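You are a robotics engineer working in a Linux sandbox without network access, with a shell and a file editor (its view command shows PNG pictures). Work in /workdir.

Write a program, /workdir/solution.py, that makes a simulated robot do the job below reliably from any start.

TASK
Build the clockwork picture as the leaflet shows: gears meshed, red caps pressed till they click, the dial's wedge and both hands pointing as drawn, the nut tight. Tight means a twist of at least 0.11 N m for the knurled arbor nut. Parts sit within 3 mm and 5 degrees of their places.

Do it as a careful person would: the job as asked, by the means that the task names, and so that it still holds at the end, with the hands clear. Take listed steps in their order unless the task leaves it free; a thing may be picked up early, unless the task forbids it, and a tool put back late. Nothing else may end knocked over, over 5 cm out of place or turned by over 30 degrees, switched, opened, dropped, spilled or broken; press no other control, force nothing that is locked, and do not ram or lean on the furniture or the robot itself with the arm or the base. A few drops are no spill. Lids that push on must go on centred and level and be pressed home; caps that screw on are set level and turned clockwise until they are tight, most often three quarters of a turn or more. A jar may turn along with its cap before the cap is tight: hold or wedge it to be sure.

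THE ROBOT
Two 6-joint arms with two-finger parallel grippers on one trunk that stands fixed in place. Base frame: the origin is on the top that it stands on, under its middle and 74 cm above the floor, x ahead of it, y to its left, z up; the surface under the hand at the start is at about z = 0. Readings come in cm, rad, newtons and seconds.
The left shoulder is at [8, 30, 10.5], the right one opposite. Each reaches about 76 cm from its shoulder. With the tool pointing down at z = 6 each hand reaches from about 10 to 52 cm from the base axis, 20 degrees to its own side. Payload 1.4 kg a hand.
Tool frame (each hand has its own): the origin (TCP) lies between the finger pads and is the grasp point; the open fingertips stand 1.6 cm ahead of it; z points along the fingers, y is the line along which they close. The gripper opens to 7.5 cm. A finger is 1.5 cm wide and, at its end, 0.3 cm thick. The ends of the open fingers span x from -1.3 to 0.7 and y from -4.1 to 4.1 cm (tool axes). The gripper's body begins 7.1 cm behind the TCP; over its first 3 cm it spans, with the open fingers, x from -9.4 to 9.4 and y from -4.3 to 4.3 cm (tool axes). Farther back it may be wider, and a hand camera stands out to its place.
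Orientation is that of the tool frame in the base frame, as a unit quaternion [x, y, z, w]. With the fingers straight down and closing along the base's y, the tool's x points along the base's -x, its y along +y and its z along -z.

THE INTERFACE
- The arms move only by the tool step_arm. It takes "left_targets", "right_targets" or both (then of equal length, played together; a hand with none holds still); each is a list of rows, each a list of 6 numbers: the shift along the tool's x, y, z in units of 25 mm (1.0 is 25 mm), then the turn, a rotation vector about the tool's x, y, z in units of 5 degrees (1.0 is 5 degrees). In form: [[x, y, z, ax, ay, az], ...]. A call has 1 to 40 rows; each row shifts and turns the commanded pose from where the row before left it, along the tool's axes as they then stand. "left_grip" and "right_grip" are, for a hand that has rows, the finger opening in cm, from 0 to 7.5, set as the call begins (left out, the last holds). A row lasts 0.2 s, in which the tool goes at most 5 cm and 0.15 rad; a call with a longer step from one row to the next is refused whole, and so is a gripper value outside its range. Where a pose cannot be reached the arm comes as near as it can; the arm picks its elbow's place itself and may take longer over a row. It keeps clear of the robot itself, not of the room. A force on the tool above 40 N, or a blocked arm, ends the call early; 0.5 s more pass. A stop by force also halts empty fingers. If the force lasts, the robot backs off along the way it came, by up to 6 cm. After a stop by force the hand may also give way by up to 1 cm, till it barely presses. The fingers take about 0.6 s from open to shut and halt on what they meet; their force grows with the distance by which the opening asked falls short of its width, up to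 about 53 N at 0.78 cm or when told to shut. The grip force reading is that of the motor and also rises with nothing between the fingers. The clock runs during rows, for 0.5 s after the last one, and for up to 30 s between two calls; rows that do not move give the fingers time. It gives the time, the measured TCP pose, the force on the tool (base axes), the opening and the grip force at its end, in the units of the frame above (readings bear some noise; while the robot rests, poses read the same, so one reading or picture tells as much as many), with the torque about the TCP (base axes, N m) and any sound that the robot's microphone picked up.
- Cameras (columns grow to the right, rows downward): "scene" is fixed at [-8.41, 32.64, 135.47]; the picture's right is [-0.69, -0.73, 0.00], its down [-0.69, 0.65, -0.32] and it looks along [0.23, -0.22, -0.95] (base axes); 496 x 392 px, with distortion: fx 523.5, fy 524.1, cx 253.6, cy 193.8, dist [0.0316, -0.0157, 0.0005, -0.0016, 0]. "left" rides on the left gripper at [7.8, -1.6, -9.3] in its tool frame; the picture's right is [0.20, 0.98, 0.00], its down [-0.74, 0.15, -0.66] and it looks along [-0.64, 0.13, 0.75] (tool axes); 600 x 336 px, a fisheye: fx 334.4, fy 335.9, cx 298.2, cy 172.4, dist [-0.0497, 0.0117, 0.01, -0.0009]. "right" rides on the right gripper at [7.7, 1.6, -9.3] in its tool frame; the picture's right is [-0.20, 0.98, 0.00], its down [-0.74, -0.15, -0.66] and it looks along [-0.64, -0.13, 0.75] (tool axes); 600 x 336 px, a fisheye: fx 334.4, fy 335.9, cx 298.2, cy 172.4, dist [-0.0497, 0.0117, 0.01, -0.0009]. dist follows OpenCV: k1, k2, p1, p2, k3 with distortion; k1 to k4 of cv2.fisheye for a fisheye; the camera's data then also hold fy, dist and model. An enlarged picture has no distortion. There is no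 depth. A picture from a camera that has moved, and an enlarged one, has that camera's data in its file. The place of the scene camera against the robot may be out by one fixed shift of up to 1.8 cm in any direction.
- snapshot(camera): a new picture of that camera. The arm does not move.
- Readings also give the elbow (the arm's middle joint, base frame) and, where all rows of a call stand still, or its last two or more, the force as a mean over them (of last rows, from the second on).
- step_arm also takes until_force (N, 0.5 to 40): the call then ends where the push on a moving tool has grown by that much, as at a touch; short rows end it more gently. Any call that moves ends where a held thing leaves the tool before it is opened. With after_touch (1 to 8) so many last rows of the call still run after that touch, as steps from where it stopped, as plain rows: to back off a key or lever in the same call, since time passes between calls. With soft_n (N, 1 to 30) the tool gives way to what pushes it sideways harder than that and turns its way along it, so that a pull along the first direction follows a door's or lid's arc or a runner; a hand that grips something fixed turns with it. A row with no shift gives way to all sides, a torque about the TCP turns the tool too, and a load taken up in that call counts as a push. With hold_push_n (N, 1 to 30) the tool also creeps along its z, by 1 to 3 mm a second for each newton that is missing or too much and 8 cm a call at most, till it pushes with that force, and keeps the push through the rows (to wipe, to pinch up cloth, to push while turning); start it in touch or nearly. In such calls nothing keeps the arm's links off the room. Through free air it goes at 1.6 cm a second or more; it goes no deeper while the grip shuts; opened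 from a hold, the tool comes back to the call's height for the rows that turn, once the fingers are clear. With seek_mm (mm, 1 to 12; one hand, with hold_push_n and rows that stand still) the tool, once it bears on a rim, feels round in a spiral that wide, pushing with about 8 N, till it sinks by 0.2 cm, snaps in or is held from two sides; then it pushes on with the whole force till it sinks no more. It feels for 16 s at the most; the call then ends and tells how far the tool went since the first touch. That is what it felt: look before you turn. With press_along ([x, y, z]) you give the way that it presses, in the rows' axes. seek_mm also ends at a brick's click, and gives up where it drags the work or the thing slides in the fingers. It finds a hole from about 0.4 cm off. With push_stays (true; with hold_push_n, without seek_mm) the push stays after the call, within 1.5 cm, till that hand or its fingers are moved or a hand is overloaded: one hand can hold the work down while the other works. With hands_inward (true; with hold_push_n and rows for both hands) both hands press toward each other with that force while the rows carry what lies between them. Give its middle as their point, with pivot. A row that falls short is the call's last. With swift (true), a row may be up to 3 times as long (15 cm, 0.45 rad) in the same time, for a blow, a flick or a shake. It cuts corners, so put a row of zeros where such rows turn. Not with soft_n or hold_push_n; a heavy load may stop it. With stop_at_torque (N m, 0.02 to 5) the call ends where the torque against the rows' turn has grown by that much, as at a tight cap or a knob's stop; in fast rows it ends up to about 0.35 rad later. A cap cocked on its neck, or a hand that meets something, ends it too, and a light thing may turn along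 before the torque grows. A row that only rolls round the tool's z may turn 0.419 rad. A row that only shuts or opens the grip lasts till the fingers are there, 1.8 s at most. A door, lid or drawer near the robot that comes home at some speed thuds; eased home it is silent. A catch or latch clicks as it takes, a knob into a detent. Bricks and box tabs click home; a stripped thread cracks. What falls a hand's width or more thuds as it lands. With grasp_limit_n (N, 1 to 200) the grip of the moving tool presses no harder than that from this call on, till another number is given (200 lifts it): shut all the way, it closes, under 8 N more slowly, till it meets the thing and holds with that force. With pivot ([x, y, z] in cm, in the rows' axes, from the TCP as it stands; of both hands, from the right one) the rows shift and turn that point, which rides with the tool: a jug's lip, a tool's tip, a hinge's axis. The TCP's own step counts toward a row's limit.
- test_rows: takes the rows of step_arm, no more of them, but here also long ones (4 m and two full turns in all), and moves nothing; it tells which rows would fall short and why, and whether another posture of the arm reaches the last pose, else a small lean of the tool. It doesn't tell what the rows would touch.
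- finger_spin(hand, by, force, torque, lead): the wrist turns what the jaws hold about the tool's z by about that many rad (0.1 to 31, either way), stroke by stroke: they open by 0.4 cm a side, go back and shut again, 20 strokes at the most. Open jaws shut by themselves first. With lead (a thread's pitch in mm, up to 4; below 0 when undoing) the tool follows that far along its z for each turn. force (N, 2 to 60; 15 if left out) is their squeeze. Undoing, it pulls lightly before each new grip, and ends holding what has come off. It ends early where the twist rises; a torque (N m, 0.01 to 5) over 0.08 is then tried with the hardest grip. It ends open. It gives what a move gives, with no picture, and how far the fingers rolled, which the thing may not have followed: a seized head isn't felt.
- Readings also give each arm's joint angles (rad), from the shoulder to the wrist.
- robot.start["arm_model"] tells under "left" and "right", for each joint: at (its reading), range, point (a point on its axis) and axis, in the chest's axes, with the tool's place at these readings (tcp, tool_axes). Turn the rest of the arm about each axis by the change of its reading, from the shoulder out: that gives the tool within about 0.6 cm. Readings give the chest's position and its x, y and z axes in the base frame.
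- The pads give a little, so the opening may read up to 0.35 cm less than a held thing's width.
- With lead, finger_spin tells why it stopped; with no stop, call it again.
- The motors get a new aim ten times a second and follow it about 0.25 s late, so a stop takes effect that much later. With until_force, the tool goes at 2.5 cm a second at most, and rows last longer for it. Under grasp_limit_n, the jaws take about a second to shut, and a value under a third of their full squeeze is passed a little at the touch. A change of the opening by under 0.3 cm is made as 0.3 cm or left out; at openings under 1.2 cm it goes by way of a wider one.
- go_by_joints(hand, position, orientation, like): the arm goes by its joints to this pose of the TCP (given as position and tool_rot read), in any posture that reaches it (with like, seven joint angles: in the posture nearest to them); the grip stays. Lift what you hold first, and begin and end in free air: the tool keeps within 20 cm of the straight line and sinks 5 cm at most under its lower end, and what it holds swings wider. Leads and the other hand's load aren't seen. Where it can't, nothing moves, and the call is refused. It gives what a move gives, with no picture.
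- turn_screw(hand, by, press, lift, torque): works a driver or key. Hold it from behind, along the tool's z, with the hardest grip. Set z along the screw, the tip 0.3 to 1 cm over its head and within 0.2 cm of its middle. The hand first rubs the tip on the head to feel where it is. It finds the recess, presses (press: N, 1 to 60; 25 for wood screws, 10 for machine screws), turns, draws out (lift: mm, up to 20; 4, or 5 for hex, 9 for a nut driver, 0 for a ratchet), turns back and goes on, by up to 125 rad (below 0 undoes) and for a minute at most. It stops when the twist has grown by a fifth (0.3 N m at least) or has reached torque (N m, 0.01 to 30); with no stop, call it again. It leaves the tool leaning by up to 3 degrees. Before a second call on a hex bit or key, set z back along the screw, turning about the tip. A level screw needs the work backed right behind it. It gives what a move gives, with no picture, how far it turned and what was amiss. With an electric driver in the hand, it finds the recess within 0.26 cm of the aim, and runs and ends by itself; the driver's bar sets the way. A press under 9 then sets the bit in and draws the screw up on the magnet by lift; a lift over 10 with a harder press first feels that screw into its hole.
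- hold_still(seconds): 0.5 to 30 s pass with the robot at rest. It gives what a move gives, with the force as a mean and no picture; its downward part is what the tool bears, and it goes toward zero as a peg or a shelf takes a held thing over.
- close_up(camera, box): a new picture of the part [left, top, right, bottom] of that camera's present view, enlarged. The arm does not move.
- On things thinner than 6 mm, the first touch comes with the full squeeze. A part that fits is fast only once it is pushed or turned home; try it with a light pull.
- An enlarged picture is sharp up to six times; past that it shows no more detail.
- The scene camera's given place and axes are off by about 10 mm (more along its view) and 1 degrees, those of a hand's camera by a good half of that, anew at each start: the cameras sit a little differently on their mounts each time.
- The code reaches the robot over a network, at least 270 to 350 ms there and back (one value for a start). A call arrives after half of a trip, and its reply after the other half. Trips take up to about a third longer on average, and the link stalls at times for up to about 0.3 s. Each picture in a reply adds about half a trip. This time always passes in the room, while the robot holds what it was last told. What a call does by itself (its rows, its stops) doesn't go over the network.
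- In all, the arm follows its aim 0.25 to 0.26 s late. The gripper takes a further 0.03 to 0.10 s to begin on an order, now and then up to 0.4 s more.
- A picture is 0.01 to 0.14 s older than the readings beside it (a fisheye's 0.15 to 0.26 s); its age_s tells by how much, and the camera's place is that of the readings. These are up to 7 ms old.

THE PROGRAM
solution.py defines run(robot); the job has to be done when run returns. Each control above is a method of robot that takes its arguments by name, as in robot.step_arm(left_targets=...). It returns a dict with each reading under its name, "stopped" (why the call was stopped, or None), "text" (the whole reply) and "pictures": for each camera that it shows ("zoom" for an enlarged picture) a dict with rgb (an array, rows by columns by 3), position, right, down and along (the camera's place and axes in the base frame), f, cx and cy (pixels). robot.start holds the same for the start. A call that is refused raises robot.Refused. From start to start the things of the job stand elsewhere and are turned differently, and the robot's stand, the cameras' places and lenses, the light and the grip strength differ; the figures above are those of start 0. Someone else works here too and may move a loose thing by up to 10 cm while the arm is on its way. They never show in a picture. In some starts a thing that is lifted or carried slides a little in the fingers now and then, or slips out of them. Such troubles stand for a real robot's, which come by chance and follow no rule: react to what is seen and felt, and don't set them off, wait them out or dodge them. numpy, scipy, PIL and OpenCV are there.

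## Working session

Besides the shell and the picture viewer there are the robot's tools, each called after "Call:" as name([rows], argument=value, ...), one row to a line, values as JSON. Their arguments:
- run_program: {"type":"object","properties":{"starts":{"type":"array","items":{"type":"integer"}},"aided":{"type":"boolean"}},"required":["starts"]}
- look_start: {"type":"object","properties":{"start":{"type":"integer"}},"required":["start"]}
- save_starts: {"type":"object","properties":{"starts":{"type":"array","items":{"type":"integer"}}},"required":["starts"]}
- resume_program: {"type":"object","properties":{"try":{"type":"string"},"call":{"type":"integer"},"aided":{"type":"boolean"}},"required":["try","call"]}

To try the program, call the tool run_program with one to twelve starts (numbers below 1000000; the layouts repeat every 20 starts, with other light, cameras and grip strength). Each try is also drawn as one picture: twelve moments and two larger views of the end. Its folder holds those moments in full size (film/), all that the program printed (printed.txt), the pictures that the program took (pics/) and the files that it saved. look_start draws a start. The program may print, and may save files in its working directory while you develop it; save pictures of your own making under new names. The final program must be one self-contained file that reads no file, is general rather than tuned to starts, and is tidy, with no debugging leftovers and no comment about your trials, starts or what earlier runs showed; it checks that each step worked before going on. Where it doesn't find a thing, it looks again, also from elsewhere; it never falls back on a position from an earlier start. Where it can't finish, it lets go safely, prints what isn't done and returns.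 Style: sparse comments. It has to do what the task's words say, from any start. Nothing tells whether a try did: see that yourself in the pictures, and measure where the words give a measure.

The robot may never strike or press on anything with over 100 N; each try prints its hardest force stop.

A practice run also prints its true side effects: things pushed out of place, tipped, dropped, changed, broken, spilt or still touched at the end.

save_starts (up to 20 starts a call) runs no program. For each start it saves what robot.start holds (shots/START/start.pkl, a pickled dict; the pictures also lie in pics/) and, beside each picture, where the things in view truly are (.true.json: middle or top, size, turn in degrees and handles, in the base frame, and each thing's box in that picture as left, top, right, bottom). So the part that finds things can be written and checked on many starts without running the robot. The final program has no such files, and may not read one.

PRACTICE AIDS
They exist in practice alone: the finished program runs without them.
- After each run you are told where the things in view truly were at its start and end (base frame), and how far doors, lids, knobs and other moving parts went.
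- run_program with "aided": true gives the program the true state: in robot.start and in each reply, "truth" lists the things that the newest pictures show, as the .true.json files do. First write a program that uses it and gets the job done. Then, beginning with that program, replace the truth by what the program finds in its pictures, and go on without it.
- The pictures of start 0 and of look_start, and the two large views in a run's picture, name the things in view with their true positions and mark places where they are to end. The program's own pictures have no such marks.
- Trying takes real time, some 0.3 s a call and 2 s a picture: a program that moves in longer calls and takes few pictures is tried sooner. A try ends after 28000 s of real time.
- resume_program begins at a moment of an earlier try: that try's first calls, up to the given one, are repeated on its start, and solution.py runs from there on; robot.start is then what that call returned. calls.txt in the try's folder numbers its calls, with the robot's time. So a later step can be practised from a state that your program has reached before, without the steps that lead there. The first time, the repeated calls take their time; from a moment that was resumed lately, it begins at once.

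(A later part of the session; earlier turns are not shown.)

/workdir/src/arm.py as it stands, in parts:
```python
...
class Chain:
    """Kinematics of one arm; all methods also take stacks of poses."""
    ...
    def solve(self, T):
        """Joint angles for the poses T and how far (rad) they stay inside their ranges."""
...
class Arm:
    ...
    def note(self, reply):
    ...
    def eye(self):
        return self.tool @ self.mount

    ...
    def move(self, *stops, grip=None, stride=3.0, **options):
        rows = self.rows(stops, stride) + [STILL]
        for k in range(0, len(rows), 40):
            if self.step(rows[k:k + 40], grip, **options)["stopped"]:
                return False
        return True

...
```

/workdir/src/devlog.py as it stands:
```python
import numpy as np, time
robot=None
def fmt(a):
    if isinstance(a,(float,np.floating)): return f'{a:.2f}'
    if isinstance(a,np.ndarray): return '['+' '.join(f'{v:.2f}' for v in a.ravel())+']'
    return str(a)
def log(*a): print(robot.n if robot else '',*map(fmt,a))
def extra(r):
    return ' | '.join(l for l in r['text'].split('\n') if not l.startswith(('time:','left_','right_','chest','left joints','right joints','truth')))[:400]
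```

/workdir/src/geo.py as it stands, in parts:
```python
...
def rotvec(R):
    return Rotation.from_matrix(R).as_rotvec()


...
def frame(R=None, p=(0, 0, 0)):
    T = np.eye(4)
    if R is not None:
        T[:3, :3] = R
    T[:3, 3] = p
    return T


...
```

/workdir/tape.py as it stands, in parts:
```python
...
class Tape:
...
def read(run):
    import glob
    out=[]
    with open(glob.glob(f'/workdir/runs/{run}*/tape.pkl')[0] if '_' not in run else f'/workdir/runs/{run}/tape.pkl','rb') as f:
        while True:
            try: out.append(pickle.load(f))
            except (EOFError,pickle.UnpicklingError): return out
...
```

```bash
cd /workdir && cat > a_joint.py <<'E'
import sys; sys.path[:0]=['/workdir','/workdir/src']
from tape import *
from arm import *
np.set_printoptions(precision=2,suppress=True,linewidth=200,floatmode='fixed')
run,side,a,b=sys.argv[1],sys.argv[2],int(sys.argv[3]),int(sys.argv[4])
calls=read(run); st=calls[0][2]
ch=Chain(st,side)
def pose(r): return frame(Rotation.from_quat(r[side+'_tool_rot']).as_matrix(),r[side+'_position'])
cmd=pose(st); prev=st
for n,(name,kw,r) in enumerate(calls):
    if name!='step_arm' or 'refused' in r: continue
    rows=kw.get(side+'_targets')
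    if rows is None: continue
    D=np.eye(4)
    for row in rows: D=D@frame(rot(np.array(row[3:])*5*DEG),np.array(row[:3])*2.5)
    cmd=cmd@D; rel=pose(prev)@D; now=pose(r)
    if a<=n<=b:
        qn=ch.solve(now)[0]
        print(n,len(rows),'dq_cmd',(ch.solve(rel)[0]-ch.solve(pose(prev))[0])/DEG,'dq',(qn-ch.solve(pose(prev))[0])/DEG,'cum-now',(ch.solve(cmd)[0]-qn)/DEG,'F',r[side+'_contact_force'],'t %.1f'%r['time'],'S' if r['stopped'] else '')
    prev=r
E
python a_joint.py 010_start0 right 203 266; python - <<'E'
import sys; sys.path[:0]=['/workdir','/workdir/src']
from tape import *
c=read('010_start0')
for n in (103,106,229,261): 
    print(n,{k:v for k,v in c[n][1].items() if 'targets' not in k}); print('\n'.join(l for l in c[n][2]['text'].split('\n') if not l.startswith('truth'))[:1500]); print([k for k in c[n][2]])
E
```

```text
203 10 dq_cmd [ 26.52  12.98   2.12 -14.82  -0.58  68.61] dq [ 26.78  12.66   2.18 -14.76  -0.47  68.49] cum-now [ 0.01  0.29  0.05 -0.22 -0.00  0.04] F [-0.2, -0.2, 0.3] t 386.1 
205 5 dq_cmd [ 0.13 -0.97  6.36 -6.05  2.32 10.51] dq [-0.13 -0.96  6.43 -6.17  1.85 10.09] cum-now [ 0.28  0.30 -0.03 -0.11  0.46  0.46] F [-0.1, -0.7, 0.0] t 388.7 
207 5 dq_cmd [ 0.49  1.19  2.46 -3.74  1.00  0.63] dq [ 0.60  1.27  2.28 -3.45  1.18  0.73] cum-now [ 0.14  0.24  0.15 -0.39  0.29  0.33] F [0.3, -0.8, 0.6] t 391.2 
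208 4 dq_cmd [0.00 0.00 0.00 0.00 0.00 0.00] dq [-0.14 -0.00  0.11 -0.04  0.08  0.02] cum-now [ 0.28  0.25  0.03 -0.35  0.20  0.30] F [-0.2, -0.5, 0.5] t 393.0 
209 4 dq_cmd [ 0.15 -1.46 -2.63  4.10  0.00  0.15] dq [ 0.10 -1.24 -2.46  3.64 -0.08  0.26] cum-now [ 0.34  0.01 -0.11  0.11  0.28  0.20] F [-0.3, 0.8, -0.7] t 394.7 
211 20 dq_cmd [ 60.43  37.72 -63.64  24.89   1.69 -32.04] dq [ 60.43  38.88 -65.21  25.95   1.45 -31.53] cum-now [ 0.18 -0.65  1.00 -0.77  0.39 -0.46] F [0.7, 1.5, 0.3] t 400.2 
214 2 dq_cmd [-1.11 -1.49  2.78 -2.62 -3.83 -1.30] dq [-1.11 -1.82  3.38 -3.14 -3.29 -1.26] cum-now [ 0.18 -0.25  0.25 -0.15 -0.17 -0.50] F [1.6, 2.8, 0.8] t 402.8 
215 2 dq_cmd [ 0.00  0.32 -0.58  0.50 -0.54 -0.04] dq [ 0.17  0.04 -0.65  0.36 -0.04 -0.06] cum-now [ 0.02  0.02  0.32  0.00 -0.67 -0.48] F [-0.6, -2.5, 0.3] t 404.0 
218 2 dq_cmd [-0.16  0.60 -0.31  0.41 -0.78  0.01] dq [-0.19  0.36 -0.06  0.11 -0.98 -0.03] cum-now [ 0.05  0.26  0.07  0.30 -0.47 -0.44] F [-0.1, -0.6, 1.1] t 406.4 
219 2 dq_cmd [ 0.03  0.24 -0.26  0.29  0.19  0.04] dq [-0.06  0.77 -0.87  0.93  0.03 -0.05] cum-now [ 0.14 -0.28  0.69 -0.34 -0.31 -0.36] F [-2.0, -2.9, -1.5] t 407.7 
222 2 dq_cmd [-0.12 -0.60  0.93 -0.81 -0.03 -0.05] dq [-0.07 -0.31  0.64 -0.43 -0.08 -0.18] cum-now [ 0.08 -0.57  0.96 -0.70 -0.27 -0.23] F [2.2, 4.2, 0.3] t 410.2 
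223 2 dq_cmd [-0.06 -0.29  0.29 -0.37  0.04  0.13] dq [-0.13 -0.42  0.72 -0.74 -0.18 -0.01] cum-now [ 0.15 -0.44  0.52 -0.33 -0.05 -0.10] F [1.9, 2.5, 0.5] t 411.5 
224 2 dq_cmd [ 0.07  0.11 -0.42  0.35  0.24  0.13] dq [ 0.05  0.04 -0.30  0.16 -0.07 -0.07] cum-now [ 0.17 -0.37  0.41 -0.14  0.26  0.11] F [0.0, 0.7, -1.7] t 412.7 
225 2 dq_cmd [ 0.02  0.08 -0.13  0.19  0.30  0.21] dq [ 0.07  0.13 -0.48  0.40  0.34  0.41] cum-now [ 0.12 -0.43  0.77 -0.35  0.22 -0.10] F [-1.0, -0.6, -0.3] t 414.0 
226 6 dq_cmd [ 0.01 -0.28  3.32 -3.04  0.00  0.01] dq [-0.01 -0.41  3.04 -2.62 -0.00 -0.01] cum-now [ 0.13 -0.26  0.99 -0.74  0.22 -0.08] F [1.4, 1.9, 5.2] t 416.1 
229 10 dq_cmd [0.00 0.00 0.00 0.00 0.00 0.00] dq [-0.12 -0.96  2.11 -1.78 -0.89  0.03] cum-now [ 0.26  0.70 -1.12  1.04  1.11 -0.11] F [2.1, 2.0, 7.0] t 420.5 S
232 4 dq_cmd [0.00 0.00 0.00 0.00 0.00 0.00] dq [ 0.11 -0.03  0.35 -0.20  0.23 -0.01] cum-now [ 0.14  0.73 -1.46  1.23  0.88 -0.10] F [-0.2, 0.9, -0.1] t 423.6 
233 5 dq_cmd [ 0.00  0.63 -6.82  6.18  0.00  0.00] dq [ 0.05  0.39 -6.57  5.70  0.08  0.03] cum-now [ 0.14  1.21 -2.15  1.92  0.80 -0.09] F [-1.8, -3.3, 0.0] t 425.4 
236 22 dq_cmd [-55.85 -50.28  73.03 -19.99  -0.18 -44.60] dq [-55.81 -50.34  72.68 -19.09   0.47 -44.57] cum-now [ 0.39 -0.16 -1.41  0.96  0.63  0.18] F [0.0, -0.7, 0.4] t 431.9 
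238 12 dq_cmd [  7.40   1.53  -0.41   0.52   1.81 -32.58] dq [  7.38   1.65  -0.57   0.49   1.37 -32.15] cum-now [ 0.35 -0.23 -1.23  1.01  1.13 -0.29] F [-0.4, 0.3, 0.5] t 436.0 
240 4 dq_cmd [ 1.91  0.86  4.93 -5.38  1.00 -8.53] dq [ 1.83  0.56  5.17 -5.57  0.95 -8.57] cum-now [ 0.32 -0.03 -1.37  1.22  1.19 -0.37] F [0.2, -0.1, 1.0] t 438.5 
242 5 dq_cmd [ 0.28  1.38  2.70 -4.15  0.29  0.22] dq [ 0.47  1.58  2.48 -3.90  0.39 -0.04] cum-now [ 0.05 -0.33 -1.09  1.01  1.10 -0.19] F [0.8, 0.4, 1.7] t 441.1 
243 2 dq_cmd [-0.19 -0.20  0.22 -0.24 -0.09  0.26] dq [-0.06 -0.21  0.21 -0.24  0.07  0.19] cum-now [-0.08 -0.33 -1.08  1.01  0.93 -0.12] F [1.2, 1.0, 3.7] t 442.4 
244 4 dq_cmd [0.00 0.00 0.00 0.00 0.00 0.00] dq [-0.29 -0.01 -0.01 -0.10 -0.03 -0.14] cum-now [ 0.21 -0.31 -1.07  1.11  0.96  0.02] F [0.4, 1.1, 4.5] t 444.2 
245 4 dq_cmd [ 0.18 -1.56 -2.92  4.48 -0.01  0.18] dq [ 0.13 -1.34 -2.55  4.00  0.02 -0.12] cum-now [ 0.32 -0.43 -1.49  1.55  0.93  0.38] F [-0.6, 0.4, 0.0] t 445.8 
247 20 dq_cmd [ 51.67  40.50 -62.31  20.32  -2.07  35.11] dq [ 51.51  40.36 -62.45  20.38  -1.60  35.08] cum-now [ 0.14  1.05 -1.95  1.60  0.42  0.07] F [0.3, -0.5, 1.5] t 451.3 
250 2 dq_cmd [-0.35  1.99 -1.30  0.87 -2.03 -0.36] dq [-0.39  2.19 -1.54  0.77 -2.07 -0.20] cum-now [ 0.18  0.83 -1.70  1.69  0.47 -0.09] F [-1.0, -3.5, -1.4] t 453.7 
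251 2 dq_cmd [ 0.04 -0.19  0.21  0.11  0.04 -0.16] dq [ 0.01 -0.00  0.20  0.05 -0.02  0.01] cum-now [ 0.21  0.64 -1.68  1.74  0.53 -0.26] F [1.3, 1.6, 0.4] t 455.0 
254 2 dq_cmd [-0.19 -0.11 -0.14  0.25 -0.61 -0.50] dq [-0.10  0.10 -0.62  0.66 -0.22 -0.41] cum-now [ 0.12  0.45 -1.23  1.34  0.14 -0.35] F [-1.5, -0.8, -0.7] t 457.4 
255 2 dq_cmd [-0.10 -0.20  0.46 -0.40 -0.39 -0.09] dq [-0.13 -0.27  0.71 -0.43 -0.67 -0.38] cum-now [ 0.15  0.51 -1.47  1.37  0.42 -0.06] F [0.8, 1.5, 0.9] t 458.6 
256 2 dq_cmd [ 0.03  0.06 -0.24  0.03  0.27  0.29] dq [ 0.09  0.18 -0.67  0.23  0.02  0.09] cum-now [ 0.10  0.39 -1.05  1.17  0.67  0.14] F [-0.3, -1.5, -0.2] t 459.9 
257 2 dq_cmd [-0.05 -0.13  0.45 -0.21  0.25  0.20] dq [-0.15 -0.27  0.89 -0.46  0.04  0.10] cum-now [ 0.20  0.52 -1.48  1.42  0.88  0.25] F [0.5, 2.2, 0.0] t 461.1 
258 6 dq_cmd [ 0.01  0.11  2.22 -2.32 -0.00  0.01] dq [ 0.08 -0.64  2.07 -1.63  0.12  0.08] cum-now [ 0.10  1.20 -1.21  0.68  0.77  0.15] F [1.5, 3.0, 11.6] t 463.1 
261 10 dq_cmd [0.00 0.00 0.00 0.00 0.00 0.00] dq [ 0.08  0.87 -1.31  1.32  0.14  1.15] cum-now [ 0.02  0.34  0.10 -0.64  0.62 -1.00] F [0.1, 0.5, 7.1] t 481.4 
264 4 dq_cmd [0.00 0.00 0.00 0.00 0.00 0.00] dq [-0.21  0.40  0.26 -1.00 -0.33 -0.04] cum-now [ 0.23 -0.07 -0.16  0.36  0.96 -0.95] F [-1.1, -1.4, -0.2] t 484.4 
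265 5 dq_cmd [ 0.00  0.04 -5.75  5.71  0.00  0.00] dq [ 0.25 -0.08 -5.35  4.99  0.14 -0.66] cum-now [ 0.03  0.10 -0.63  1.11  0.82 -0.24] F [-1.3, 0.0, -0.2] t 486.3 
103 {'until_force': 14}
time: 174.9
left_position: [24.87, 5.05, 5.78]
left_tool_rot: [0.434, 0.901, 0.001, -0.008]
left_contact_force: [-1.7, 1.6, 0.1]
left_torque: [-0.03, -0.03, 0.01]
left_opening: 1.67
left_finger_force: 53.0
left_joint angles: [0.916, 0.365, 0.0, 1.663, 1.129, 1.566, 0.021]
left_elbow: [12.9, 20.9, 35.19]
right_position: [26.54, -40.83, 13.25]
right_tool_rot: [0.257, 0.966, -0.01, 0.021]
right_contact_force: [0.0, -0.8, 0.8]
right_torque: [0.0, -0.01, 0.0]
right_opening: 0.0
right_finger_force: 35.2
right_joint angles: [-0.483, -0.026, 0.0, 1.815, 1.307, 1.581, 0.035]
right_elbow: [7.22, -30.6, 36.9]
left joints allow a turn about the tool's z of: [2.094, -2.094]
chest position: [0.0, -0.01, 10.48]
chest axes: [[1.0, 0.0, 0.0], [0.0, 1.0, 0.0], [0.0, 0.0, 1.0]]
stopped in row 9 (left hand): the force on the tool changed by as much as was asked; the commanded pose now lies on the row's line, as far along as the tool got
['stopped', 'text', 'time', 'left_position', 'left_tool_rot', 'left_contact_force', 'left_torque', 'left_opening', 'left_finger_force', 'left_joint angles', 'left_elbow', 'right_position', 'right_tool_rot', 'right_contact_force', 'right_torque', 'right_opening', 'right_finger_force', 'right_joint angles', 'right_elbow', "left joints allow a turn about the tool's z of", 'chest position', 'chest axes', 'stopped in row 9 (left hand)', 'truth', 'pictures']
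106 {'hold_push_n': 10, 'seek_mm': 2, 'press_along': [0.005105690222382716, 0.0029282610479318474, 0.9999826784571889]}
time: 193.5
left_position: [24.81, 5.0, 5.74]
left_tool_rot: [0.437, 0.899, -0.001, -0.011]
left_contact_force: [1.3, -1.6, 9.1]
left_mean force: [0.39, -0.5, 8.27]
left_torque: [-0.02, -0.03, 0.02]
left_opening: 1.67
left_finger_force: 53.4
left_joint angles: [0.918, 0.367, 0.0, 1.662, 1.131, 1.56, 0.012]
left_elbow: [13.0, 20.91, 35.09]
right_position: [26.54, -40.83, 13.25]
right_tool_rot: [0.257, 0.966, -0.01, 0.021]
right_contact_force: [-0.1, 0.1, 0.7]
right_mean force: [0.05, -0.01, 0.1]
right_torque: [0.02, 0.02, -0.02]
right_opening: 0.0
right_finger_force: 35.3
right_joint angles: [-0.483, -0.026, 0.0, 1.815, 1.307, 1.581, 0.035]
right_elbow: [7.22, -30.6, 36.9]
left joints allow a turn about the tool's z of: [2.094, -2.094]
the left tool went since the first touch: [0.0, 0.01, 0.0]
chest position: [0.0, -0.01, 10.48]
chest axes: [[1.0, 0.0, 0.0001], [0.0, 1.0, 0.0], [-0.0001, 0.0, 1.0]]
['stopped', 'text', 'time', 'left_position', 'left_tool_rot', 'left_contact_force', 'left_mean force', 'left_torque', 'left_opening', 'left_finger_force', 'left_joint angles', 'left_elbow', 'right_position', 'right_tool_rot', 'right_contact_force', 'right_mean force', 'right_torque', 'right_opening', 'right_finger_force', 'right_joint angles', 'right_elbow', "left joints allow a turn about the tool's z of", 'the left tool went since the first touch', 'chest position', 'chest axes', 'truth', 'pictures']
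229 {'hold_push_n': 28, 'seek_mm': 2, 'press_along': [0.01802464844447689, -0.015642960864070146, 0.9997151643460274]}
time: 420.5
left_position: [24.36, 40.99, 13.14]
left_tool_rot: [-0.256, 0.967, 0.0, -0.009]
left_contact_force: [0.3, 0.2, -0.2]
left_mean force: [0.16, 0.25, 0.03]
left_torque: [0.0, -0.02, -0.03]
left_opening: 2.79
left_finger_force: 0.0
left_joint angles: [-0.531, -0.04, 0.0, 1.841, 1.356, 1.576, -0.012]
left_elbow: [6.8, 30.51, 36.89]
right_position: [26.93, 10.75, 5.47]
right_tool_rot: [-0.083, 0.996, 0.039, 0.023]
right_contact_force: [2.1, 2.0, 7.0]
right_mean force: [1.08, 0.88, 9.81]
right_torque: [-0.15, -0.09, 0.03]
right_opening: 1.46
right_finger_force: 52.7
right_joint angles: [1.021, 0.813, 0.0, 0.958, 1.279, 1.562, 0.855]
right_elbow: [17.09, -11.9, 28.59]
right joints allow a turn about the tool's z of: [1.222, -2.967]
the right tool went since the first touch: [0.02, 0.02, -0.1]
chest position: [0.0, -0.01, 10.48]
chest axes: [[1.0, 0.0, 0.0001], [0.0, 1.0, 0.0], [-0.0001, 0.0, 1.0]]
heard: snap
stopped in row 10 (right hand): it sank and bears again, or is held from two sides; the commanded pose is now the measured one
['stopped', 'text', 'time', 'left_position', 'left_tool_rot', 'left_contact_force', 'left_mean force', 'left_torque', 'left_opening', 'left_finger_force', 'left_joint angles', 'left_elbow', 'right_position', 'right_tool_rot', 'right_contact_force', 'right_mean force', 'right_torque', 'right_opening', 'right_finger_force', 'right_joint angles', 'right_elbow', "right joints allow a turn about the tool's z of", 'the right tool went since the first touch', 'chest position', 'chest axes', 'heard', 'stopped in row 10 (right hand)', 'truth', 'pictures']
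261 {'hold_push_n': 28, 'seek_mm': 2, 'press_along': [-0.036407529762423486, -0.036910395139738816, 0.9986551529467893]}
time: 481.4
left_position: [24.36, 40.98, 13.14]
left_tool_rot: [-0.256, 0.967, 0.0, -0.009]
left_contact_force: [-0.8, 1.1, 0.0]
left_mean force: [-0.03, 0.07, -0.02]
left_torque: [0.01, 0.01, -0.01]
left_opening: 2.79
left_finger_force: 0.1
left_joint angles: [-0.531, -0.04, 0.0, 1.841, 1.356, 1.576, -0.012]
left_elbow: [6.8, 30.51, 36.89]
right_position: [23.85, 6.09, 5.86]
right_tool_rot: [-0.531, 0.847, 0.009, -0.006]
right_contact_force: [0.1, 0.5, 7.1]
right_mean force: [0.22, 0.19, 8.68]
right_torque: [-0.02, -0.01, -0.01]
right_opening: 1.48
right_finger_force: 52.6
right_joint angles: [1.103, 0.723, 0.0, 1.107, 1.314, 1.548, -0.016]
right_elbow: [14.78, -12.59, 30.3]
right joints allow a turn about the tool's z of: [2.094, -2.094]
the right tool went since the first touch: [0.0, -0.02, 0.01]
chest position: [0.0, -0.01, 10.48]
chest axes: [[1.0, 0.0, 0.0001], [0.0, 1.0, 0.0], [-0.0001, 0.0, 1.0]]
['stopped', 'text', 'time', 'left_position', 'left_tool_rot', 'left_contact_force', 'left_mean force', 'left_torque', 'left_opening', 'left_finger_force', 'left_joint angles', 'left_elbow', 'right_position', 'right_tool_rot', 'right_contact_force', 'right_mean force', 'right_torque', 'right_opening', 'right_finger_force', 'right_joint angles', 'right_elbow', "right joints allow a turn about the tool's z of", 'the right tool went since the first touch', 'chest position', 'chest axes', 'truth', 'pictures']
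```

```bash
cd /workdir && cp solution.py stub.py && cat > solution.py <<'E'
import sys; sys.path[:0]=['/workdir','/workdir/src']
from tape import Tape
import devlog
from arm import *
def run(robot):
    sys.stdout=open('log.txt','w',buffering=1)
    devlog.robot=robot=Tape(robot)
    np.set_printoptions(precision=2,suppress=True,linewidth=200,floatmode='fixed')
    a=Arm(robot,'right')
    for r in (40,24):
        T=a.chain.pose(r,0,8)
        a.move(T)
        cmd=np.zeros(3); base=a.reading.copy()
        def go(label,ds,**kw):
            nonlocal cmd
            rows=[[*(np.array(d)*[-1,1,-1]/2.5),0,0,0] for d in ds]
            cmd=cmd+np.sum(ds,axis=0)
            a.note(robot.step_arm(right_targets=rows,**kw))
            print('X',r,label,'cmd',cmd,'err',a.reading[:3,3]-base[:3,3]-cmd,rotvec(a.reading[:3,:3]@base[:3,:3].T)/DEG,'F',a.force,'%.1f'%a.reply['time'],a.reply['stopped'] or '')
        Z=[0,0,0]
        for k in range(3): go('still',[Z]*3)
        for k in range(2):
            go('down',[[0,0,-.25]]*8+[Z])
            go('still',[Z]*3)
            go('up',[[0,0,.5]]*4+[Z])
        for k in range(2):
            go('down slow',[[0,0,-.05]]*20+[Z]*3)
            go('down slow',[[0,0,-.05]]*20+[Z]*3)
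            go('up',[[0,0,.5]]*4+[Z]*3)
        for d in (1,1,1,-1,-1,1,-1,-1):
            go('step',[[.1*d,.1*d,0]]+[Z]*8)
        go('still',[Z]*3)
        for d in (1,1,1,-1,-1,1,-1,-1):
            go('ramp',[[.01*d,.01*d,0]]*10+[Z])
        go('still',[Z]*3)
        for d in (1,1,-1,-1):
            go('hop',[[.1*d,.1*d,0],[-.3,-.3,.8],[0,0,0],[.15,.15,-.2],[.15,.15,-.2]]+[[0,0,-.1]]*4+[Z])
        for k in range(3):
            go('down',[[0,0,-.1]]*5+[Z])
        go('up',[[0,0,.5]]*3+[Z]*3)
        go('down uf',[[0,0,-.25]]*8+[Z],until_force=10)
        go('up',[[0,0,.5]]*4+[Z]*3)
        go('down uf',[[0,0,-.1]]*20+[Z],until_force=3)
        go('still',[Z]*3)
E
```

```text
(no output)
```

Call:
run_program(starts=[0], aided=true)

```text
start 0: the program ran to its end; ended at 246 s after 92 calls; force stops 0; side effects: none; picture: runs/011_start0/film.png
truly, at the start (base frame, cm): painted slate with axles middle [29.1, 0.2, 2.6], turned -87.0 degrees; brass gear wheel middle [40.3, 30.7, 1.2], turned 85.0 degrees; silver gear wheel middle [17.0, 32.1, 0.8], turned 179.0 degrees; copper gear wheel middle [40.1, 40.7, 1.2], turned -28.0 degrees; black gear wheel middle [24.3, 24.3, 1.4], turned -26.0 degrees; blue gear wheel middle [24.3, 37.0, 1.4], turned -90.0 degrees; clock dial middle [30.1, -18.4, 1.1], turned 172.0 degrees; black hour hand middle [28.3, -41.8, 1.1], turned 130.0 degrees; blue minute hand middle [38.7, -38.8, 1.4], turned 103.0 degrees; red axle cap middle [20.7, -32.8, 1.3], turned 103.0 degrees; red axle cap middle [40.2, -32.0, 0.7], turned -179.0 degrees; red axle cap middle [27.9, -29.1, 1.3], turned -169.0 degrees; red axle cap middle [36.9, -26.7, 1.3], turned 95.0 degrees; knurled arbor nut middle [39.9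, -18.7, 0.7], turned -147.0 degrees; gear wheel board middle [29.5, 29.5, 0.3], turned -90.0 degrees; clock parts board middle [29.5, -29.5, 0.3], turned -90.0 degrees
truly, at the end (base frame, cm): painted slate with axles middle [29.1, 0.2, 2.6], turned -87.0 degrees; brass gear wheel middle [40.3, 30.7, 1.2], turned 85.0 degrees; silver gear wheel middle [17.0, 32.1, 0.8], turned 179.0 degrees; copper gear wheel middle [40.1, 40.7, 1.2], turned -28.0 degrees; black gear wheel middle [24.3, 24.3, 1.4], turned -26.0 degrees; blue gear wheel middle [24.3, 37.0, 1.4], turned -90.0 degrees; clock dial middle [30.1, -18.4, 1.1], turned 172.0 degrees; black hour hand middle [28.3, -41.8, 1.1], turned 130.0 degrees; red axle cap middle [20.7, -32.8, 1.3], turned 103.0 degrees; red axle cap middle [17.2, -41.9, 0.7], turned 66.0 degrees; red axle cap middle [40.2, -32.0, 0.7], turned -179.0 degrees; red axle cap middle [27.9, -29.1, 1.3], turned -169.0 degrees; red axle cap middle [36.9, -26.7, 1.3], turned 95.0 degrees; knurled arbor nut middle [39.9, -18.7, 0.7], turned -147.0 degrees; clock parts board middle [29.5, -29.5, 0.3], turned -90.0 degrees; gear wheel board middle [29.5, 29.5, 0.3], turned -90.0 degrees
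```

```bash
cd /workdir && grep '^X' runs/011_start0/log.txt | cut -c3-150
```

```text
40 still cmd [0.00 0.00 0.00] err [ 0.01 -0.01  0.00] [-0.00 -0.11 -0.00] F [-2.42  0.23 -0.54] 3.1 
40 still cmd [0.00 0.00 0.00] err [ 0.01 -0.01  0.00] [-0.00 -0.11 -0.00] F [-2.40  0.23 -0.73] 4.5 
40 still cmd [0.00 0.00 0.00] err [ 0.02 -0.01  0.00] [-0.00 -0.11 -0.00] F [-1.86  0.10 -0.31] 6.0 
40 down cmd [ 0.00  0.00 -2.00] err [-0.18 -0.05 -0.12] [0.00 0.57 0.00] F [1.50 0.80 1.50] 8.7 
40 still cmd [ 0.00  0.00 -2.00] err [-0.18 -0.05 -0.12] [0.00 0.57 0.00] F [1.47 0.20 0.31] 10.1 
40 up cmd [0.00 0.00 0.00] err [ 0.06 -0.03 -0.01] [-0.00 -0.11 -0.00] F [-2.40 -0.40  0.40] 12.0 
40 down cmd [ 0.00  0.00 -2.00] err [-0.13 -0.02 -0.08] [0.00 0.57 0.00] F [1.40 0.10 1.50] 14.6 
40 still cmd [ 0.00  0.00 -2.00] err [-0.13 -0.02 -0.08] [0.00 0.57 0.00] F [ 0.57 -0.18 -0.19] 16.0 
40 up cmd [0.00 0.00 0.00] err [ 0.04 -0.05  0.00] [-0.00 -0.11 -0.00] F [-2.40  0.60 -0.90] 17.9 
40 down slow cmd [ 0.00  0.00 -1.00] err [-0.19 -0.05 -0.14] [0.00 0.57 0.00] F [ 2.51 -0.25  0.58] 23.3 
40 down slow cmd [ 0.00  0.00 -2.00] err [-0.09 -0.08 -0.04] [0.00 0.34 0.00] F [ 0.65 -0.06  0.54] 28.8 
40 up cmd [ 0.00  0.00 -0.00] err [-0.02 -0.08 -0.06] [0.00 0.00 0.00] F [-2.25  0.38 -0.45] 31.0 
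40 down slow cmd [ 0.00  0.00 -1.00] err [-0.07 -0.03  0.01] [0.00 0.23 0.12] F [ 0.50 -0.39  0.45] 36.5 
40 down slow cmd [ 0.00  0.00 -2.00] err [-0.15 -0.05 -0.18] [0.00 0.46 0.12] F [ 0.75  0.10 -0.20] 42.0 
40 up cmd [ 0.00  0.00 -0.00] err [-0.03 -0.08 -0.14] [0.00 0.00 0.00] F [-2.04  0.03 -0.69] 44.2 
40 step cmd [ 0.10  0.10 -0.00] err [-0.02 -0.05 -0.03] [-0.00 -0.12  0.23] F [-2.41 -0.10 -0.79] 46.8 
40 step cmd [ 0.20  0.20 -0.00] err [ 0.02 -0.11 -0.05] [-0.00 -0.12  0.23] F [-2.59 -0.20 -0.59] 49.5 
40 step cmd [ 0.30  0.30 -0.00] err [ 0.04 -0.08 -0.04] [-0.00 -0.12  0.34] F [-1.35 -0.35  0.07] 52.1 
40 step cmd [ 0.20  0.20 -0.00] err [ 0.06 -0.10 -0.07] [-0.00 -0.12  0.23] F [0.46 0.04 0.45] 54.7 
40 step cmd [ 0.10  0.10 -0.00] err [-0.06 -0.11 -0.25] [0.00 0.57 0.12] F [2.35 0.12 0.22] 57.3 
40 step cmd [ 0.20  0.20 -0.00] err [-0.09 -0.08 -0.19] [-0.00  0.34  0.34] F [-0.61  0.03 -0.44] 60.0 
40 step cmd [ 0.10  0.10 -0.00] err [-0.12 -0.08 -0.19] [0.00 0.57 0.12] F [1.86 0.16 0.44] 62.6 
40 step cmd [ 0.00  0.00 -0.00] err [-0.08 -0.02 -0.22] [0.00 0.57 0.12] F [2.62 0.13 0.41] 65.4 
40 still cmd [ 0.00  0.00 -0.00] err [-0.08 -0.03 -0.21] [0.00 0.57 0.12] F [2.12 0.03 0.38] 66.9 
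40 ramp cmd [ 0.10  0.10 -0.00] err [-0.15 -0.07 -0.19] [0.00 0.57 0.23] F [-0.80 -0.30 -0.80] 69.9 
40 ramp cmd [ 0.20  0.20 -0.00] err [ 0.01 -0.09 -0.04] [-0.00 -0.00  0.34] F [-2.20  0.20 -1.50] 72.9 
40 ramp cmd [ 0.30  0.30 -0.00] err [-0.04 -0.10 -0.07] [-0.00 -0.00  0.46] F [-2.60 -0.30  0.10] 76.0 
40 ramp cmd [ 0.20  0.20 -0.00] err [-0.07 -0.08 -0.21] [0.00 0.34 0.23] F [-1.60  0.00 -1.90] 79.0 
40 ramp cmd [ 0.10  0.10 -0.00] err [-0.08 -0.04 -0.23] [0.00 0.46 0.23] F [ 3.20 -0.40  0.70] 82.0 
40 ramp cmd [ 0.20  0.20 -0.00] err [-0.07 -0.10 -0.13] [-0.00  0.23  0.23] F [ 1.70 -0.30  0.40] 85.1 
40 ramp cmd [ 0.10  0.10 -0.00] err [-0.08 -0.03 -0.23] [0.00 0.46 0.23] F [1.90 0.90 0.20] 88.1 
40 ramp cmd [ 0.00  0.00 -0.00] err [-0.05  0.03 -0.20] [0.00 0.46 0.12] F [1.70 0.50 0.50] 91.1 
40 still cmd [ 0.00  0.00 -0.00] err [-0.05  0.03 -0.19] [0.00 0.46 0.12] F [1.73 0.09 0.30] 92.6 
40 hop cmd [ 0.10  0.10 -0.00] err [-0.11 -0.11 -0.04] [0.00 0.34 0.23] F [-0.60  0.10 -0.90] 95.4 
40 hop cmd [ 0.20  0.20 -0.00] err [-0.12 -0.10 -0.01] [-0.00  0.34  0.34] F [-0.70 -0.60  0.10] 98.3 
40 hop cmd [ 0.10  0.10 -0.00] err [-0.17 -0.16 -0.12] [-0.00  0.46  0.34] F [0.90 0.20 0.20] 101.1 
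40 hop cmd [ 0.00  0.00 -0.00] err [-0.18 -0.12 -0.07] [-0.00  0.46  0.34] F [ 2.10  0.80 -0.10] 103.9 
40 down cmd [ 0.00  0.00 -0.50] err [-0.14 -0.12 -0.04] [-0.11  0.46  0.34] F [ 0.70 -0.10  0.10] 106.0 
40 down cmd [ 0.00  0.00 -1.00] err [-0.16 -0.13 -0.14] [-0.11  0.46  0.34] F [ 1.90 -0.70  0.40] 108.0 
40 down cmd [ 0.00  0.00 -1.50] err [-0.19 -0.15 -0.15] [-0.11  0.57  0.23] F [2.60 0.70 1.00] 110.1 
40 up cmd [ 0.00  0.00 -0.00] err [ 0.03 -0.12 -0.14] [-0.12 -0.12  0.34] F [-2.42 -0.46 -0.69] 112.1 
40 down uf cmd [ 0.00  0.00 -2.00] err [-0.19 -0.10 -0.17] [-0.11  0.57  0.34] F [ 2.50 -0.10  0.60] 114.7 
40 up cmd [ 0.00  0.00 -0.00] err [-0.05 -0.15 -0.17] [-0.12 -0.00  0.23] F [-1.50 -0.05 -0.70] 117.0 
40 down uf cmd [ 0.00  0.00 -2.00] err [-0.20 -0.11  0.83] [0.00 0.57 0.34] F [-0.80 -0.50 -0.10] 120.3 stopped in row 13 (right hand): the force on
40 still cmd [ 0.00  0.00 -2.00] err [-0.01 -0.12  0.98] [-0.00  0.11  0.34] F [-2.03 -0.17 -0.60] 121.7 
24 still cmd [0.00 0.00 0.00] err [0.00 0.01 0.00] [0.00 0.00 0.00] F [ 1.06 -0.08  0.22] 125.4 
24 still cmd [0.00 0.00 0.00] err [-0.01  0.01  0.00] [0.00 0.00 0.00] F [ 1.14 -0.15  0.17] 126.9 
24 still cmd [0.00 0.00 0.00] err [-0.01  0.01  0.00] [0.00 0.00 0.00] F [ 1.04 -0.13  0.28] 128.3 
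24 down cmd [ 0.00  0.00 -2.00] err [-0.02  0.01 -0.02] [-0.11 -0.00  0.00] F [0.50 1.00 1.20] 130.9 
24 still cmd [ 0.00  0.00 -2.00] err [-0.03  0.01 -0.03] [-0.11 -0.00  0.00] F [-0.23 -0.36  0.30] 132.4 
24 up cmd [0.00 0.00 0.00] err [ 0.04  0.05 -0.19] [-0.11 -0.00  0.11] F [-0.60  0.20 -0.80] 134.2 
24 down cmd [ 0.00  0.00 -2.00] err [-0.02  0.05  0.07] [-0.11  0.11  0.00] F [-0.40 -0.60  0.10] 136.8 
24 still cmd [ 0.00  0.00 -2.00] err [-0.02  0.06  0.06] [-0.11  0.11  0.00] F [-0.16  0.13  0.59] 138.2 
24 up cmd [0.00 0.00 0.00] err [ 0.00  0.03 -0.20] [-0.11 -0.00  0.00] F [ 0.50 -0.10 -0.90] 140.1 
24 down slow cmd [ 0.00  0.00 -1.00] err [-0.12  0.00  0.00] [-0.12  0.11 -0.11] F [ 0.53 -0.10  0.56] 145.5 
24 down slow cmd [ 0.00  0.00 -2.00] err [-0.02 -0.01  0.09] [-0.12  0.11 -0.11] F [ 0.06 -0.24  0.71] 150.9 
24 up cmd [ 0.00  0.00 -0.00] err [-0.04  0.04 -0.10] [-0.11 -0.11  0.00] F [ 0.00 -0.17 -0.38] 153.2 
24 down slow cmd [ 0.00  0.00 -1.00] err [-0.03 -0.02  0.06] [-0.11 -0.00 -0.11] F [-0.13 -0.06  0.61] 158.6 
24 down slow cmd [ 0.00  0.00 -2.00] err [-0.01  0.00 -0.02] [-0.11 -0.00  0.00] F [-0.38 -0.13  0.73] 164.0 
24 up cmd [ 0.00  0.00 -0.00] err [ 0.03  0.03 -0.12] [-0.11 -0.00  0.00] F [-0.19 -0.13 -0.53] 166.3 
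24 step cmd [ 0.10  0.10 -0.00] err [-0.02 -0.01 -0.11] [-0.11 -0.11  0.11] F [-0.63 -0.41 -0.43] 168.9 
24 step cmd [ 0.20  0.20 -0.00] err [-0.04 -0.02 -0.09] [-0.11 -0.11  0.11] F [-1.35 -0.29 -0.44] 171.6 
24 step cmd [ 0.30  0.30 -0.00] err [ 0.05 -0.06 -0.09] [-0.11 -0.23  0.11] F [-1.21 -0.47 -0.30] 174.2 
24 step cmd [ 0.20  0.20 -0.00] err [ 0.11 -0.03 -0.11] [-0.11 -0.11  0.00] F [ 0.87 -0.09  0.40] 176.8 
24 step cmd [ 0.10  0.10 -0.00] err [ 0.11  0.06 -0.03] [-0.11 -0.11  0.00] F [1.29 0.20 0.37] 179.5 
24 step cmd [ 0.20  0.20 -0.00] err [ 0.03  0.01 -0.05] [-0.11 -0.11  0.11] F [-0.75 -0.07 -0.39] 182.1 
24 step cmd [ 0.10  0.10 -0.00] err [ 0.06  0.04 -0.07] [-0.11 -0.00 -0.11] F [1.08 0.03 0.42] 184.7 
24 step cmd [ 0.00  0.00 -0.00] err [ 0.01  0.07 -0.09] [-0.12 -0.00 -0.23] F [1.21 0.21 0.04] 187.3 
24 still cmd [ 0.00  0.00 -0.00] err [ 0.01  0.06 -0.09] [-0.12 -0.00 -0.23] F [1.20 0.27 0.05] 188.8 
24 ramp cmd [ 0.10  0.10 -0.00] err [ 0.01 -0.02 -0.07] [-0.12 -0.11 -0.23] F [-1.20 -0.30 -0.60] 191.8 
24 ramp cmd [ 0.20  0.20 -0.00] err [-0.02 -0.02 -0.05] [-0.11 -0.11  0.00] F [-0.70  0.20  0.00] 194.9 
24 ramp cmd [ 0.30  0.30 -0.00] err [ 0.06 -0.04 -0.05] [-0.11 -0.11  0.11] F [-0.80 -0.70 -0.60] 197.9 
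24 ramp cmd [ 0.20  0.20 -0.00] err [ 0.06  0.03 -0.10] [-0.11 -0.00  0.00] F [ 1.80 -0.40  0.10] 200.9 
24 ramp cmd [ 0.10  0.10 -0.00] err [ 0.03  0.04 -0.13] [-0.12  0.11 -0.11] F [1.10 0.20 0.60] 204.0 
24 ramp cmd [ 0.20  0.20 -0.00] err [ 0.01  0.03 -0.06] [-0.11 -0.00  0.00] F [ 0.60 -0.30 -0.40] 207.1 
24 ramp cmd [ 0.10  0.10 -0.00] err [ 0.06  0.08 -0.03] [-0.11 -0.00 -0.11] F [ 1.30 -0.40  0.20] 210.1 
24 ramp cmd [ 0.00  0.00 -0.00] err [ 0.09  0.07 -0.02] [-0.12 -0.00 -0.23] F [ 1.20 -0.90  0.30] 213.2 
24 still cmd [ 0.00  0.00 -0.00] err [ 0.09  0.07 -0.02] [-0.23 -0.00 -0.23] F [0.90 0.09 0.17] 214.6 
24 hop cmd [ 0.10  0.10 -0.00] err [-0.07 -0.03  0.05] [-0.23 -0.00  0.00] F [-0.20 -0.10  0.40] 217.4 
24 hop cmd [ 0.20  0.20 -0.00] err [-0.07 -0.05  0.00] [-0.11 -0.00  0.11] F [-0.60 -0.30 -0.10] 220.3 
24 hop cmd [ 0.10  0.10 -0.00] err [-0.08 -0.05  0.00] [-0.23  0.11  0.12] F [ 0.40 -1.30  0.50] 223.1 
24 hop cmd [ 0.00  0.00 -0.00] err [-0.05 -0.10  0.02] [-0.23  0.11  0.00] F [-0.60 -0.40  0.60] 225.9 
24 down cmd [ 0.00  0.00 -0.50] err [-0.08 -0.07 -0.04] [-0.23  0.11  0.12] F [-0.20 -0.20  0.60] 228.0 
24 down cmd [ 0.00  0.00 -1.00] err [-0.13 -0.06 -0.03] [-0.23  0.11  0.12] F [ 0.80 -0.10  0.20] 230.0 
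24 down cmd [ 0.00  0.00 -1.50] err [-0.05 -0.10  0.07] [-0.23 -0.00  0.00] F [-0.20 -0.10 -0.20] 232.1 
24 up cmd [ 0.00  0.00 -0.00] err [ 0.03 -0.03 -0.22] [-0.23 -0.00  0.00] F [ 0.22 -0.44 -0.32] 234.2 
24 down uf cmd [ 0.00  0.00 -2.00] err [-0.09 -0.03  0.00] [-0.23  0.11  0.00] F [ 0.50 -1.50  0.40] 236.9 
24 up cmd [ 0.00  0.00 -0.00] err [-0.00 -0.00 -0.15] [-0.23 -0.00  0.00] F [ 0.08 -0.14 -1.01] 239.1 
24 down uf cmd [ 0.00  0.00 -2.00] err [-0.05 -0.05  0.02] [-0.23  0.11 -0.11] F [-1.10 -0.90  0.50] 244.1 
24 still cmd [ 0.00  0.00 -2.00] err [-0.06 -0.05  0.01] [-0.23  0.11 -0.11] F [-0.28 -0.36  0.46] 245.6 
```

```bash
cd /workdir/runs && cp ../stub.py ../solution.py; grep -n 'black' 010_start1/log.txt | cut -c1-160 | head -50; sed -n '82,140p' 010_start1/log.txt | sed 's/; the commanded.*//; s/(left hand): the force on the tool changed by as much as was asked//' | cut -c1-200
```

```text
24:15 scan black gear [38.20 35.29 1.20] 0.53 135.58 [38.11 36.10 -0.20] 18.53
28:17 scan black gear [28.08 60.34 1.20] 0.23 56.75 [29.56 61.26 0.17] 17.88
33:19 scan black gear [19.49 59.87 1.20] 0.34 95.54 [20.03 60.96 0.67] 18.02
54:32 scan black gear [9.96 -21.06 1.20] 0.18 46.39 [10.68 -21.17 -1.31] 5.23
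68:45 scan black gear [10.28 -38.71 1.20] 0.22 53.02 [13.20 -38.10 1.09] 16.08
75:50 scan black gear [6.86 -39.49 1.20] 0.22 54.24 [8.15 -39.58 1.19] 10.53
79:53 scan black gear [22.67 -59.84 1.20] 0.17 47.21 [23.32 -59.45 1.59] 19.12
276:197 ===== black gear
278:199 scan black gear [18.53 25.92 1.20] 0.34 84.21 [19.97 22.95 1.87] 31.59
279:199 scan black gear [11.15 24.05 1.20] 0.18 41.87 [10.16 25.96 1.05] 23.49
280:199 scan black gear [51.78 7.67 1.20] 0.38 105.85 [54.75 7.48 -1.10] 38.12
282:201 scan black gear [39.14 33.39 1.20] 0.46 47.60 [38.10 35.86 -0.02] 15.07
283:201 scan black gear [8.52 32.52 1.20] 0.47 69.77 [9.04 31.16 -0.35] 44.84
284:201 scan black gear [13.52 24.39 1.20] 0.27 69.91 [14.22 24.10 -0.07] 16.37
285:201 scan black gear [53.02 24.02 1.20] 0.36 42.75 [54.41 24.39 -0.29] 0.92
287:203 scan black gear [50.07 58.31 1.20] 0.22 46.26 [49.17 54.79 3.02] 24.12
288:203 scan black gear [8.70 31.31 1.20] 0.51 36.73 [10.31 30.23 0.42] 40.96
289:203 scan black gear [8.95 33.43 1.20] 0.49 71.43 [10.76 31.62 0.83] 40.81
291:205 scan black gear [27.97 60.91 1.20] 0.28 72.47 [27.69 63.35 0.64] 3.95
292:205 scan black gear [8.47 39.04 1.20] 0.21 52.03 [9.05 39.61 -0.51] 3.99
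293:205 scan black gear [4.60 34.16 1.20] 0.28 67.30 [5.48 34.79 0.57] 8.35
294:205 scan black gear [8.60 34.41 1.20] 0.23 56.98 [10.61 34.54 1.57] 18.23
295:205 scan black gear [18.10 45.54 1.20] 0.27 65.91 [18.38 46.86 0.64] 21.64
297:207 scan black gear [19.21 60.34 1.20] 0.35 90.65 [18.63 61.66 -1.48] 17.02
298:207 scan black gear [7.71 39.97 1.20] 0.19 48.80 [7.53 40.03 -1.70] 7.59
299:207 scan black gear [17.21 46.22 1.20] 0.22 59.96 [16.43 48.40 1.79] 24.62
300:207 scan black gear [7.83 35.47 1.20] 0.26 59.48 [10.26 37.25 2.49] 23.39
301:207 scan black gear [4.33 34.84 1.20] 0.26 63.66 [4.29 35.01 0.28] 21.20
304:210 scan black gear [10.53 -21.59 1.20] 0.18 44.50 [10.50 -20.67 -0.98] 14.29
305:210 scan black gear [10.41 -26.22 1.20] 0.20 49.53 [10.92 -27.33 0.89] 23.29
306:210 scan black gear [48.66 -4.22 1.20] 0.26 38.46 [46.14 -3.10 0.67] 39.72
308:212 scan black gear [34.76 -26.29 1.20] 0.38 94.16 [34.07 -26.32 0.79] 29.18
309:212 scan black gear [10.64 -37.91 1.20] 0.22 55.83 [12.96 -36.13 1.77] 11.62
310:212 scan black gear [26.64 -39.04 1.20] 0.34 84.72 [27.60 -39.83 0.78] 8.88
311:212 scan black gear [11.26 -33.66 1.20] 0.21 53.67 [10.32 -32.82 -1.27] 6.97
313:214 scan black gear [25.52 -38.50 1.20] 0.32 87.55 [24.36 -40.32 -0.70] 20.69
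314:214 scan black gear [7.14 -39.50 1.20] 0.38 57.89 [5.33 -40.05 -0.64] 35.30
315:214 scan black gear [10.77 -31.62 1.20] 0.53 76.80 [10.32 -32.19 -0.86] 40.81
316:214 scan black gear [10.64 -33.75 1.20] 0.52 73.34 [10.07 -32.22 -1.09] 41.12
317:214 scan black gear [6.02 -35.00 1.20] 0.32 37.11 [4.92 -34.85 -0.78] 35.63
319:216 scan black gear [6.41 -39.44 1.20] 0.23 56.60 [7.66 -39.75 1.16] 6.83
320:216 scan black gear [26.54 -59.82 1.20] 0.17 42.36 [27.52 -57.44 2.12] 16.02
321:216 scan black gear [24.66 -38.69 1.20] 0.24 65.61 [24.66 -37.60 0.85] 6.26
322:216 scan black gear [5.66 -34.44 1.20] 0.27 64.63 [6.15 -34.52 0.18] 21.96
323:216 scan black gear [10.91 -35.44 1.20] 0.23 57.18 [11.22 -33.18 -1.09] 38.12
325:218 scan black gear [23.89 -60.03 1.20] 0.24 61.35 [24.00 -60.50 0.85] 38.41
326:218 scan black gear [9.39 -33.41 1.20] 0.20 49.44 [11.11 -33.14 -0.82] 29.89
327:218 scan black gear [10.77 -35.66 1.20] 0.19 47.99 [10.98 -33.07 -0.96] 29.92
330:221 scan black gear [19.47 -6.48 1.20] 0.00 0 [19.47 -6.48 1.20] 139.34
332:223 scan black gear [37.46 35.62 1.20] 0.42 104.97 [37.85 36.19 0.01] 19.51
55 ===== brass gear
56    step right 21 [25.63 -41.05 12.65] F [0.48 -0.34 -0.11] 0.00  the right forearm leant on something, up to 5 N | hardest press of base, trunk or arm so far: 39 N | stops so far: 1
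57    step left 14 [26.44 10.82 13.95] F [-1.11 0.52 -1.10] 0.00  hardest press of base, trunk or arm so far: 39 N | stops so far: 1
59    step left 7 [32.97 22.90 13.96] F [0.52 -0.14 -0.83] 0.00  hardest press of base, trunk or arm so far: 39 N | stops so far: 1
60 scan brass gear [24.04 30.10 1.20] 0.36 178.95 [23.77 30.47 -0.22] 15.56
60 scan brass gear [24.42 40.98 1.20] 0.21 89.93 [25.13 38.54 2.60] 19.79
61    step left 7 [33.05 36.39 13.96] F [0.20 0.35 -0.34] 0.00  hardest press of base, trunk or arm so far: 39 N | stops so far: 1
62 scan brass gear [36.31 48.45 1.20] 0.67 333.78 [36.49 49.03 0.31] 0.70
62 choose brass gear [(60, 'l', False), (0, 'l', True)]
63    step left 16 [36.59 48.81 6.88] F [0.50 0.30 0.40] 3.50  hardest press of base, trunk or arm so far: 39 N | stops so far: 1
64 look brass gear 0.80 392.30 [36.81 48.79 1.15] [0.32 -0.23 0.04] 1.70
64 choose brass gear [(61, 'l', False), (1, 'l', True)]
65    step left 4 [36.87 48.78 4.43] F [-1.30 -0.10 -0.10] 3.50  hardest press of base, trunk or arm so far: 39 N | stops so far: 1
66 look brass gear 0.79 359.55 [36.92 48.58 1.12] [0.11 -0.21 -0.03] 1.61
67    step left 6 [36.98 48.59 2.68] F [-0.70 -0.20 1.10] 3.50  hardest press of base, trunk or arm so far: 39 N | stops so far: 1
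67 grasp miss [-0.05 0.02 0.02] 0.31
68    step left 4 [36.96 48.60 2.68] F [0.61 0.12 1.81] 1.68  hardest press of base, trunk or arm so far: 39 N | stops so far: 1
69    step left 4 [37.14 48.60 4.08] F [0.30 -0.50 -2.10] 1.68  hardest press of base, trunk or arm so far: 39 N | stops so far: 1
70 load brass gear 0.81 310.31 [0.03 0.00 2.34] d [-0.01 0.00 -0.02] [-0.06 -0.05 0.11] axis [0.22 -0.06]
71    step left 17 [36.31 14.16 7.56] F [0.00 -1.00 -1.00] 1.68  hardest press of base, trunk or arm so far: 39 N | stops so far: 1
72 sight 0.46 188.02 1.05
73 sight wide 0.87 465.70
73 learn left [-0.01 0.05 0.09] [-0.43 -0.06 0.00] -> [0.00 0.00 0.04] [-0.30 -0.03 -0.00] [-0.15 -0.14 0.97 1.75 -0.04 -1.96] [24.91 13.95] 172.78
74 load brass gear 0.83 316.16 [0.03 -0.00 2.35] d [-0.00 -0.00 0.01] [0.03 0.05 -0.04] axis [0.17 -0.03]
74 off [1.13 1.99 3.63] [-0.06 -0.13 -0.42]
75    step left 4 [34.10 14.05 7.19] F [0.80 -0.90 -1.40] 1.68  hardest press of base, trunk or arm so far: 39 N | stops so far: 1
76    step left 2 [33.98 14.02 6.69] F [1.60 -0.10 -1.00] 1.68  hardest press of base, trunk or arm so far: 39 N | stops so far: 1
77    step left 2 [34.03 14.00 6.65] F [-1.80 1.00 -1.40] 1.68  hardest press of base, trunk or arm so far: 39 N | stops so far: 1
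78 sight 0.84 386.99 0.13
79 load brass gear 0.84 321.67 [0.03 -0.00 2.34] d [0.00 -0.00 -0.01] [-0.01 -0.01 -0.03] axis [0.18 -0.04]
79 off [0.07 0.11 2.70] [0.05 -0.15 0.34]
80    step left 2 [33.90 13.96 6.55] F [0.80 -0.10 0.30] 1.68  hardest press of base, trunk or arm so far: 39 N | stops so far: 1
81    step left 2 [33.87 13.92 6.54] F [1.60 -0.50 -0.50] 1.68  hardest press of base, trunk or arm so far: 39 N | stops so far: 1
82 sight 0.83 390.13 0.05
83 load brass gear 0.84 323.54 [0.03 -0.00 2.34] d [0.00 0.00 -0.00] [-0.02 0.00 -0.04] axis [0.18 -0.05]
83 off [0.02 -0.12 2.57] [0.10 0.23 0.12]
84    step left 2 [33.91 14.01 6.58] F [-0.30 0.50 -1.70] 1.68  hardest press of base, trunk or arm so far: 39 N | stops so far: 1
85    step left 2 [34.01 14.02 6.71] F [-1.20 0.00 -1.30] 1.68  hardest press of base, trunk or arm so far: 39 N | stops so far: 1
86    step left 2 [34.00 14.05 6.70] F [1.60 -1.00 -0.40] 1.68  hardest press of base, trunk or arm so far: 39 N | stops so far: 1
87    step left 2 [33.88 14.07 6.59] F [1.70 -0.90 -0.90] 1.68  hardest press of base, trunk or arm so far: 39 N | stops so far: 1
87 off [-0.10 -0.02 2.62] [0.08 0.06 -0.21]
87 off [-0.10 -0.02 2.62] [0.08 0.06 -0.21]
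88    step left 12 [33.84 13.98 5.57] F [0.10 -0.20 -0.10] 1.68 stopped in row 8 
88 off [-0.02 -0.09 1.59] [0.24 -0.43 -0.34]
89 sight 0.83 376.48 0.06
90 load brass gear 0.82 315.66 [0.04 -0.00 2.34] d [0.00 0.00 -0.00] [-0.02 -0.00 -0.06] axis [0.18 -0.08]
90 off [-0.01 -0.11 1.66] [0.32 -0.43 -0.36]
91    step left 10 [33.86 13.97 5.50] F [0.21 -0.17 7.71] 1.68  the left tool went since the first touch: [-0.03, 0.01, 0.0] | hardest press of base, trunk or arm so far: 39 N | stops so far: 1
92 sight 0.83 378.54 0.09
93 load brass gear 0.82 315.93 [0.03 -0.00 2.35] d [-0.00 -0.00 0.01] [-0.04 -0.12 -0.12] axis [0.30 -0.11]
93 off [-0.04 -0.13 1.65] [0.16 0.47 -0.59]
94    step left 4 [33.85 13.95 5.46] F [-0.76 0.19 6.03] 2.77  hardest press of base, trunk or arm so far: 39 N | stops so far: 1
95    step left 5 [34.16 13.84 7.48] F [0.30 -0.20 -0.80] 2.81  hardest press of base, trunk or arm so far: 39 N | stops so far: 1
96 sight 0.75 422.18 0.17
97 inspect brass gear 0.10 46.54 [-0.10 -0.35 0.99] [-2.20 -3.64 -2.78]
97 SETBACK the brass gear is not home
97 choose brass gear [(61, 'l', False), (107, 'l', True), (83, 'r', False)]
98    step left 6 [33.49 14.48 9.12] F [0.60 -0.90 0.20] 3.50  hardest press of base, trunk or arm so far: 39 N | stops so far: 1
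99 look brass gear 0.77 384.70 [34.04 14.16 2.40] [0.43 0.08 -1.02] 0.42
```

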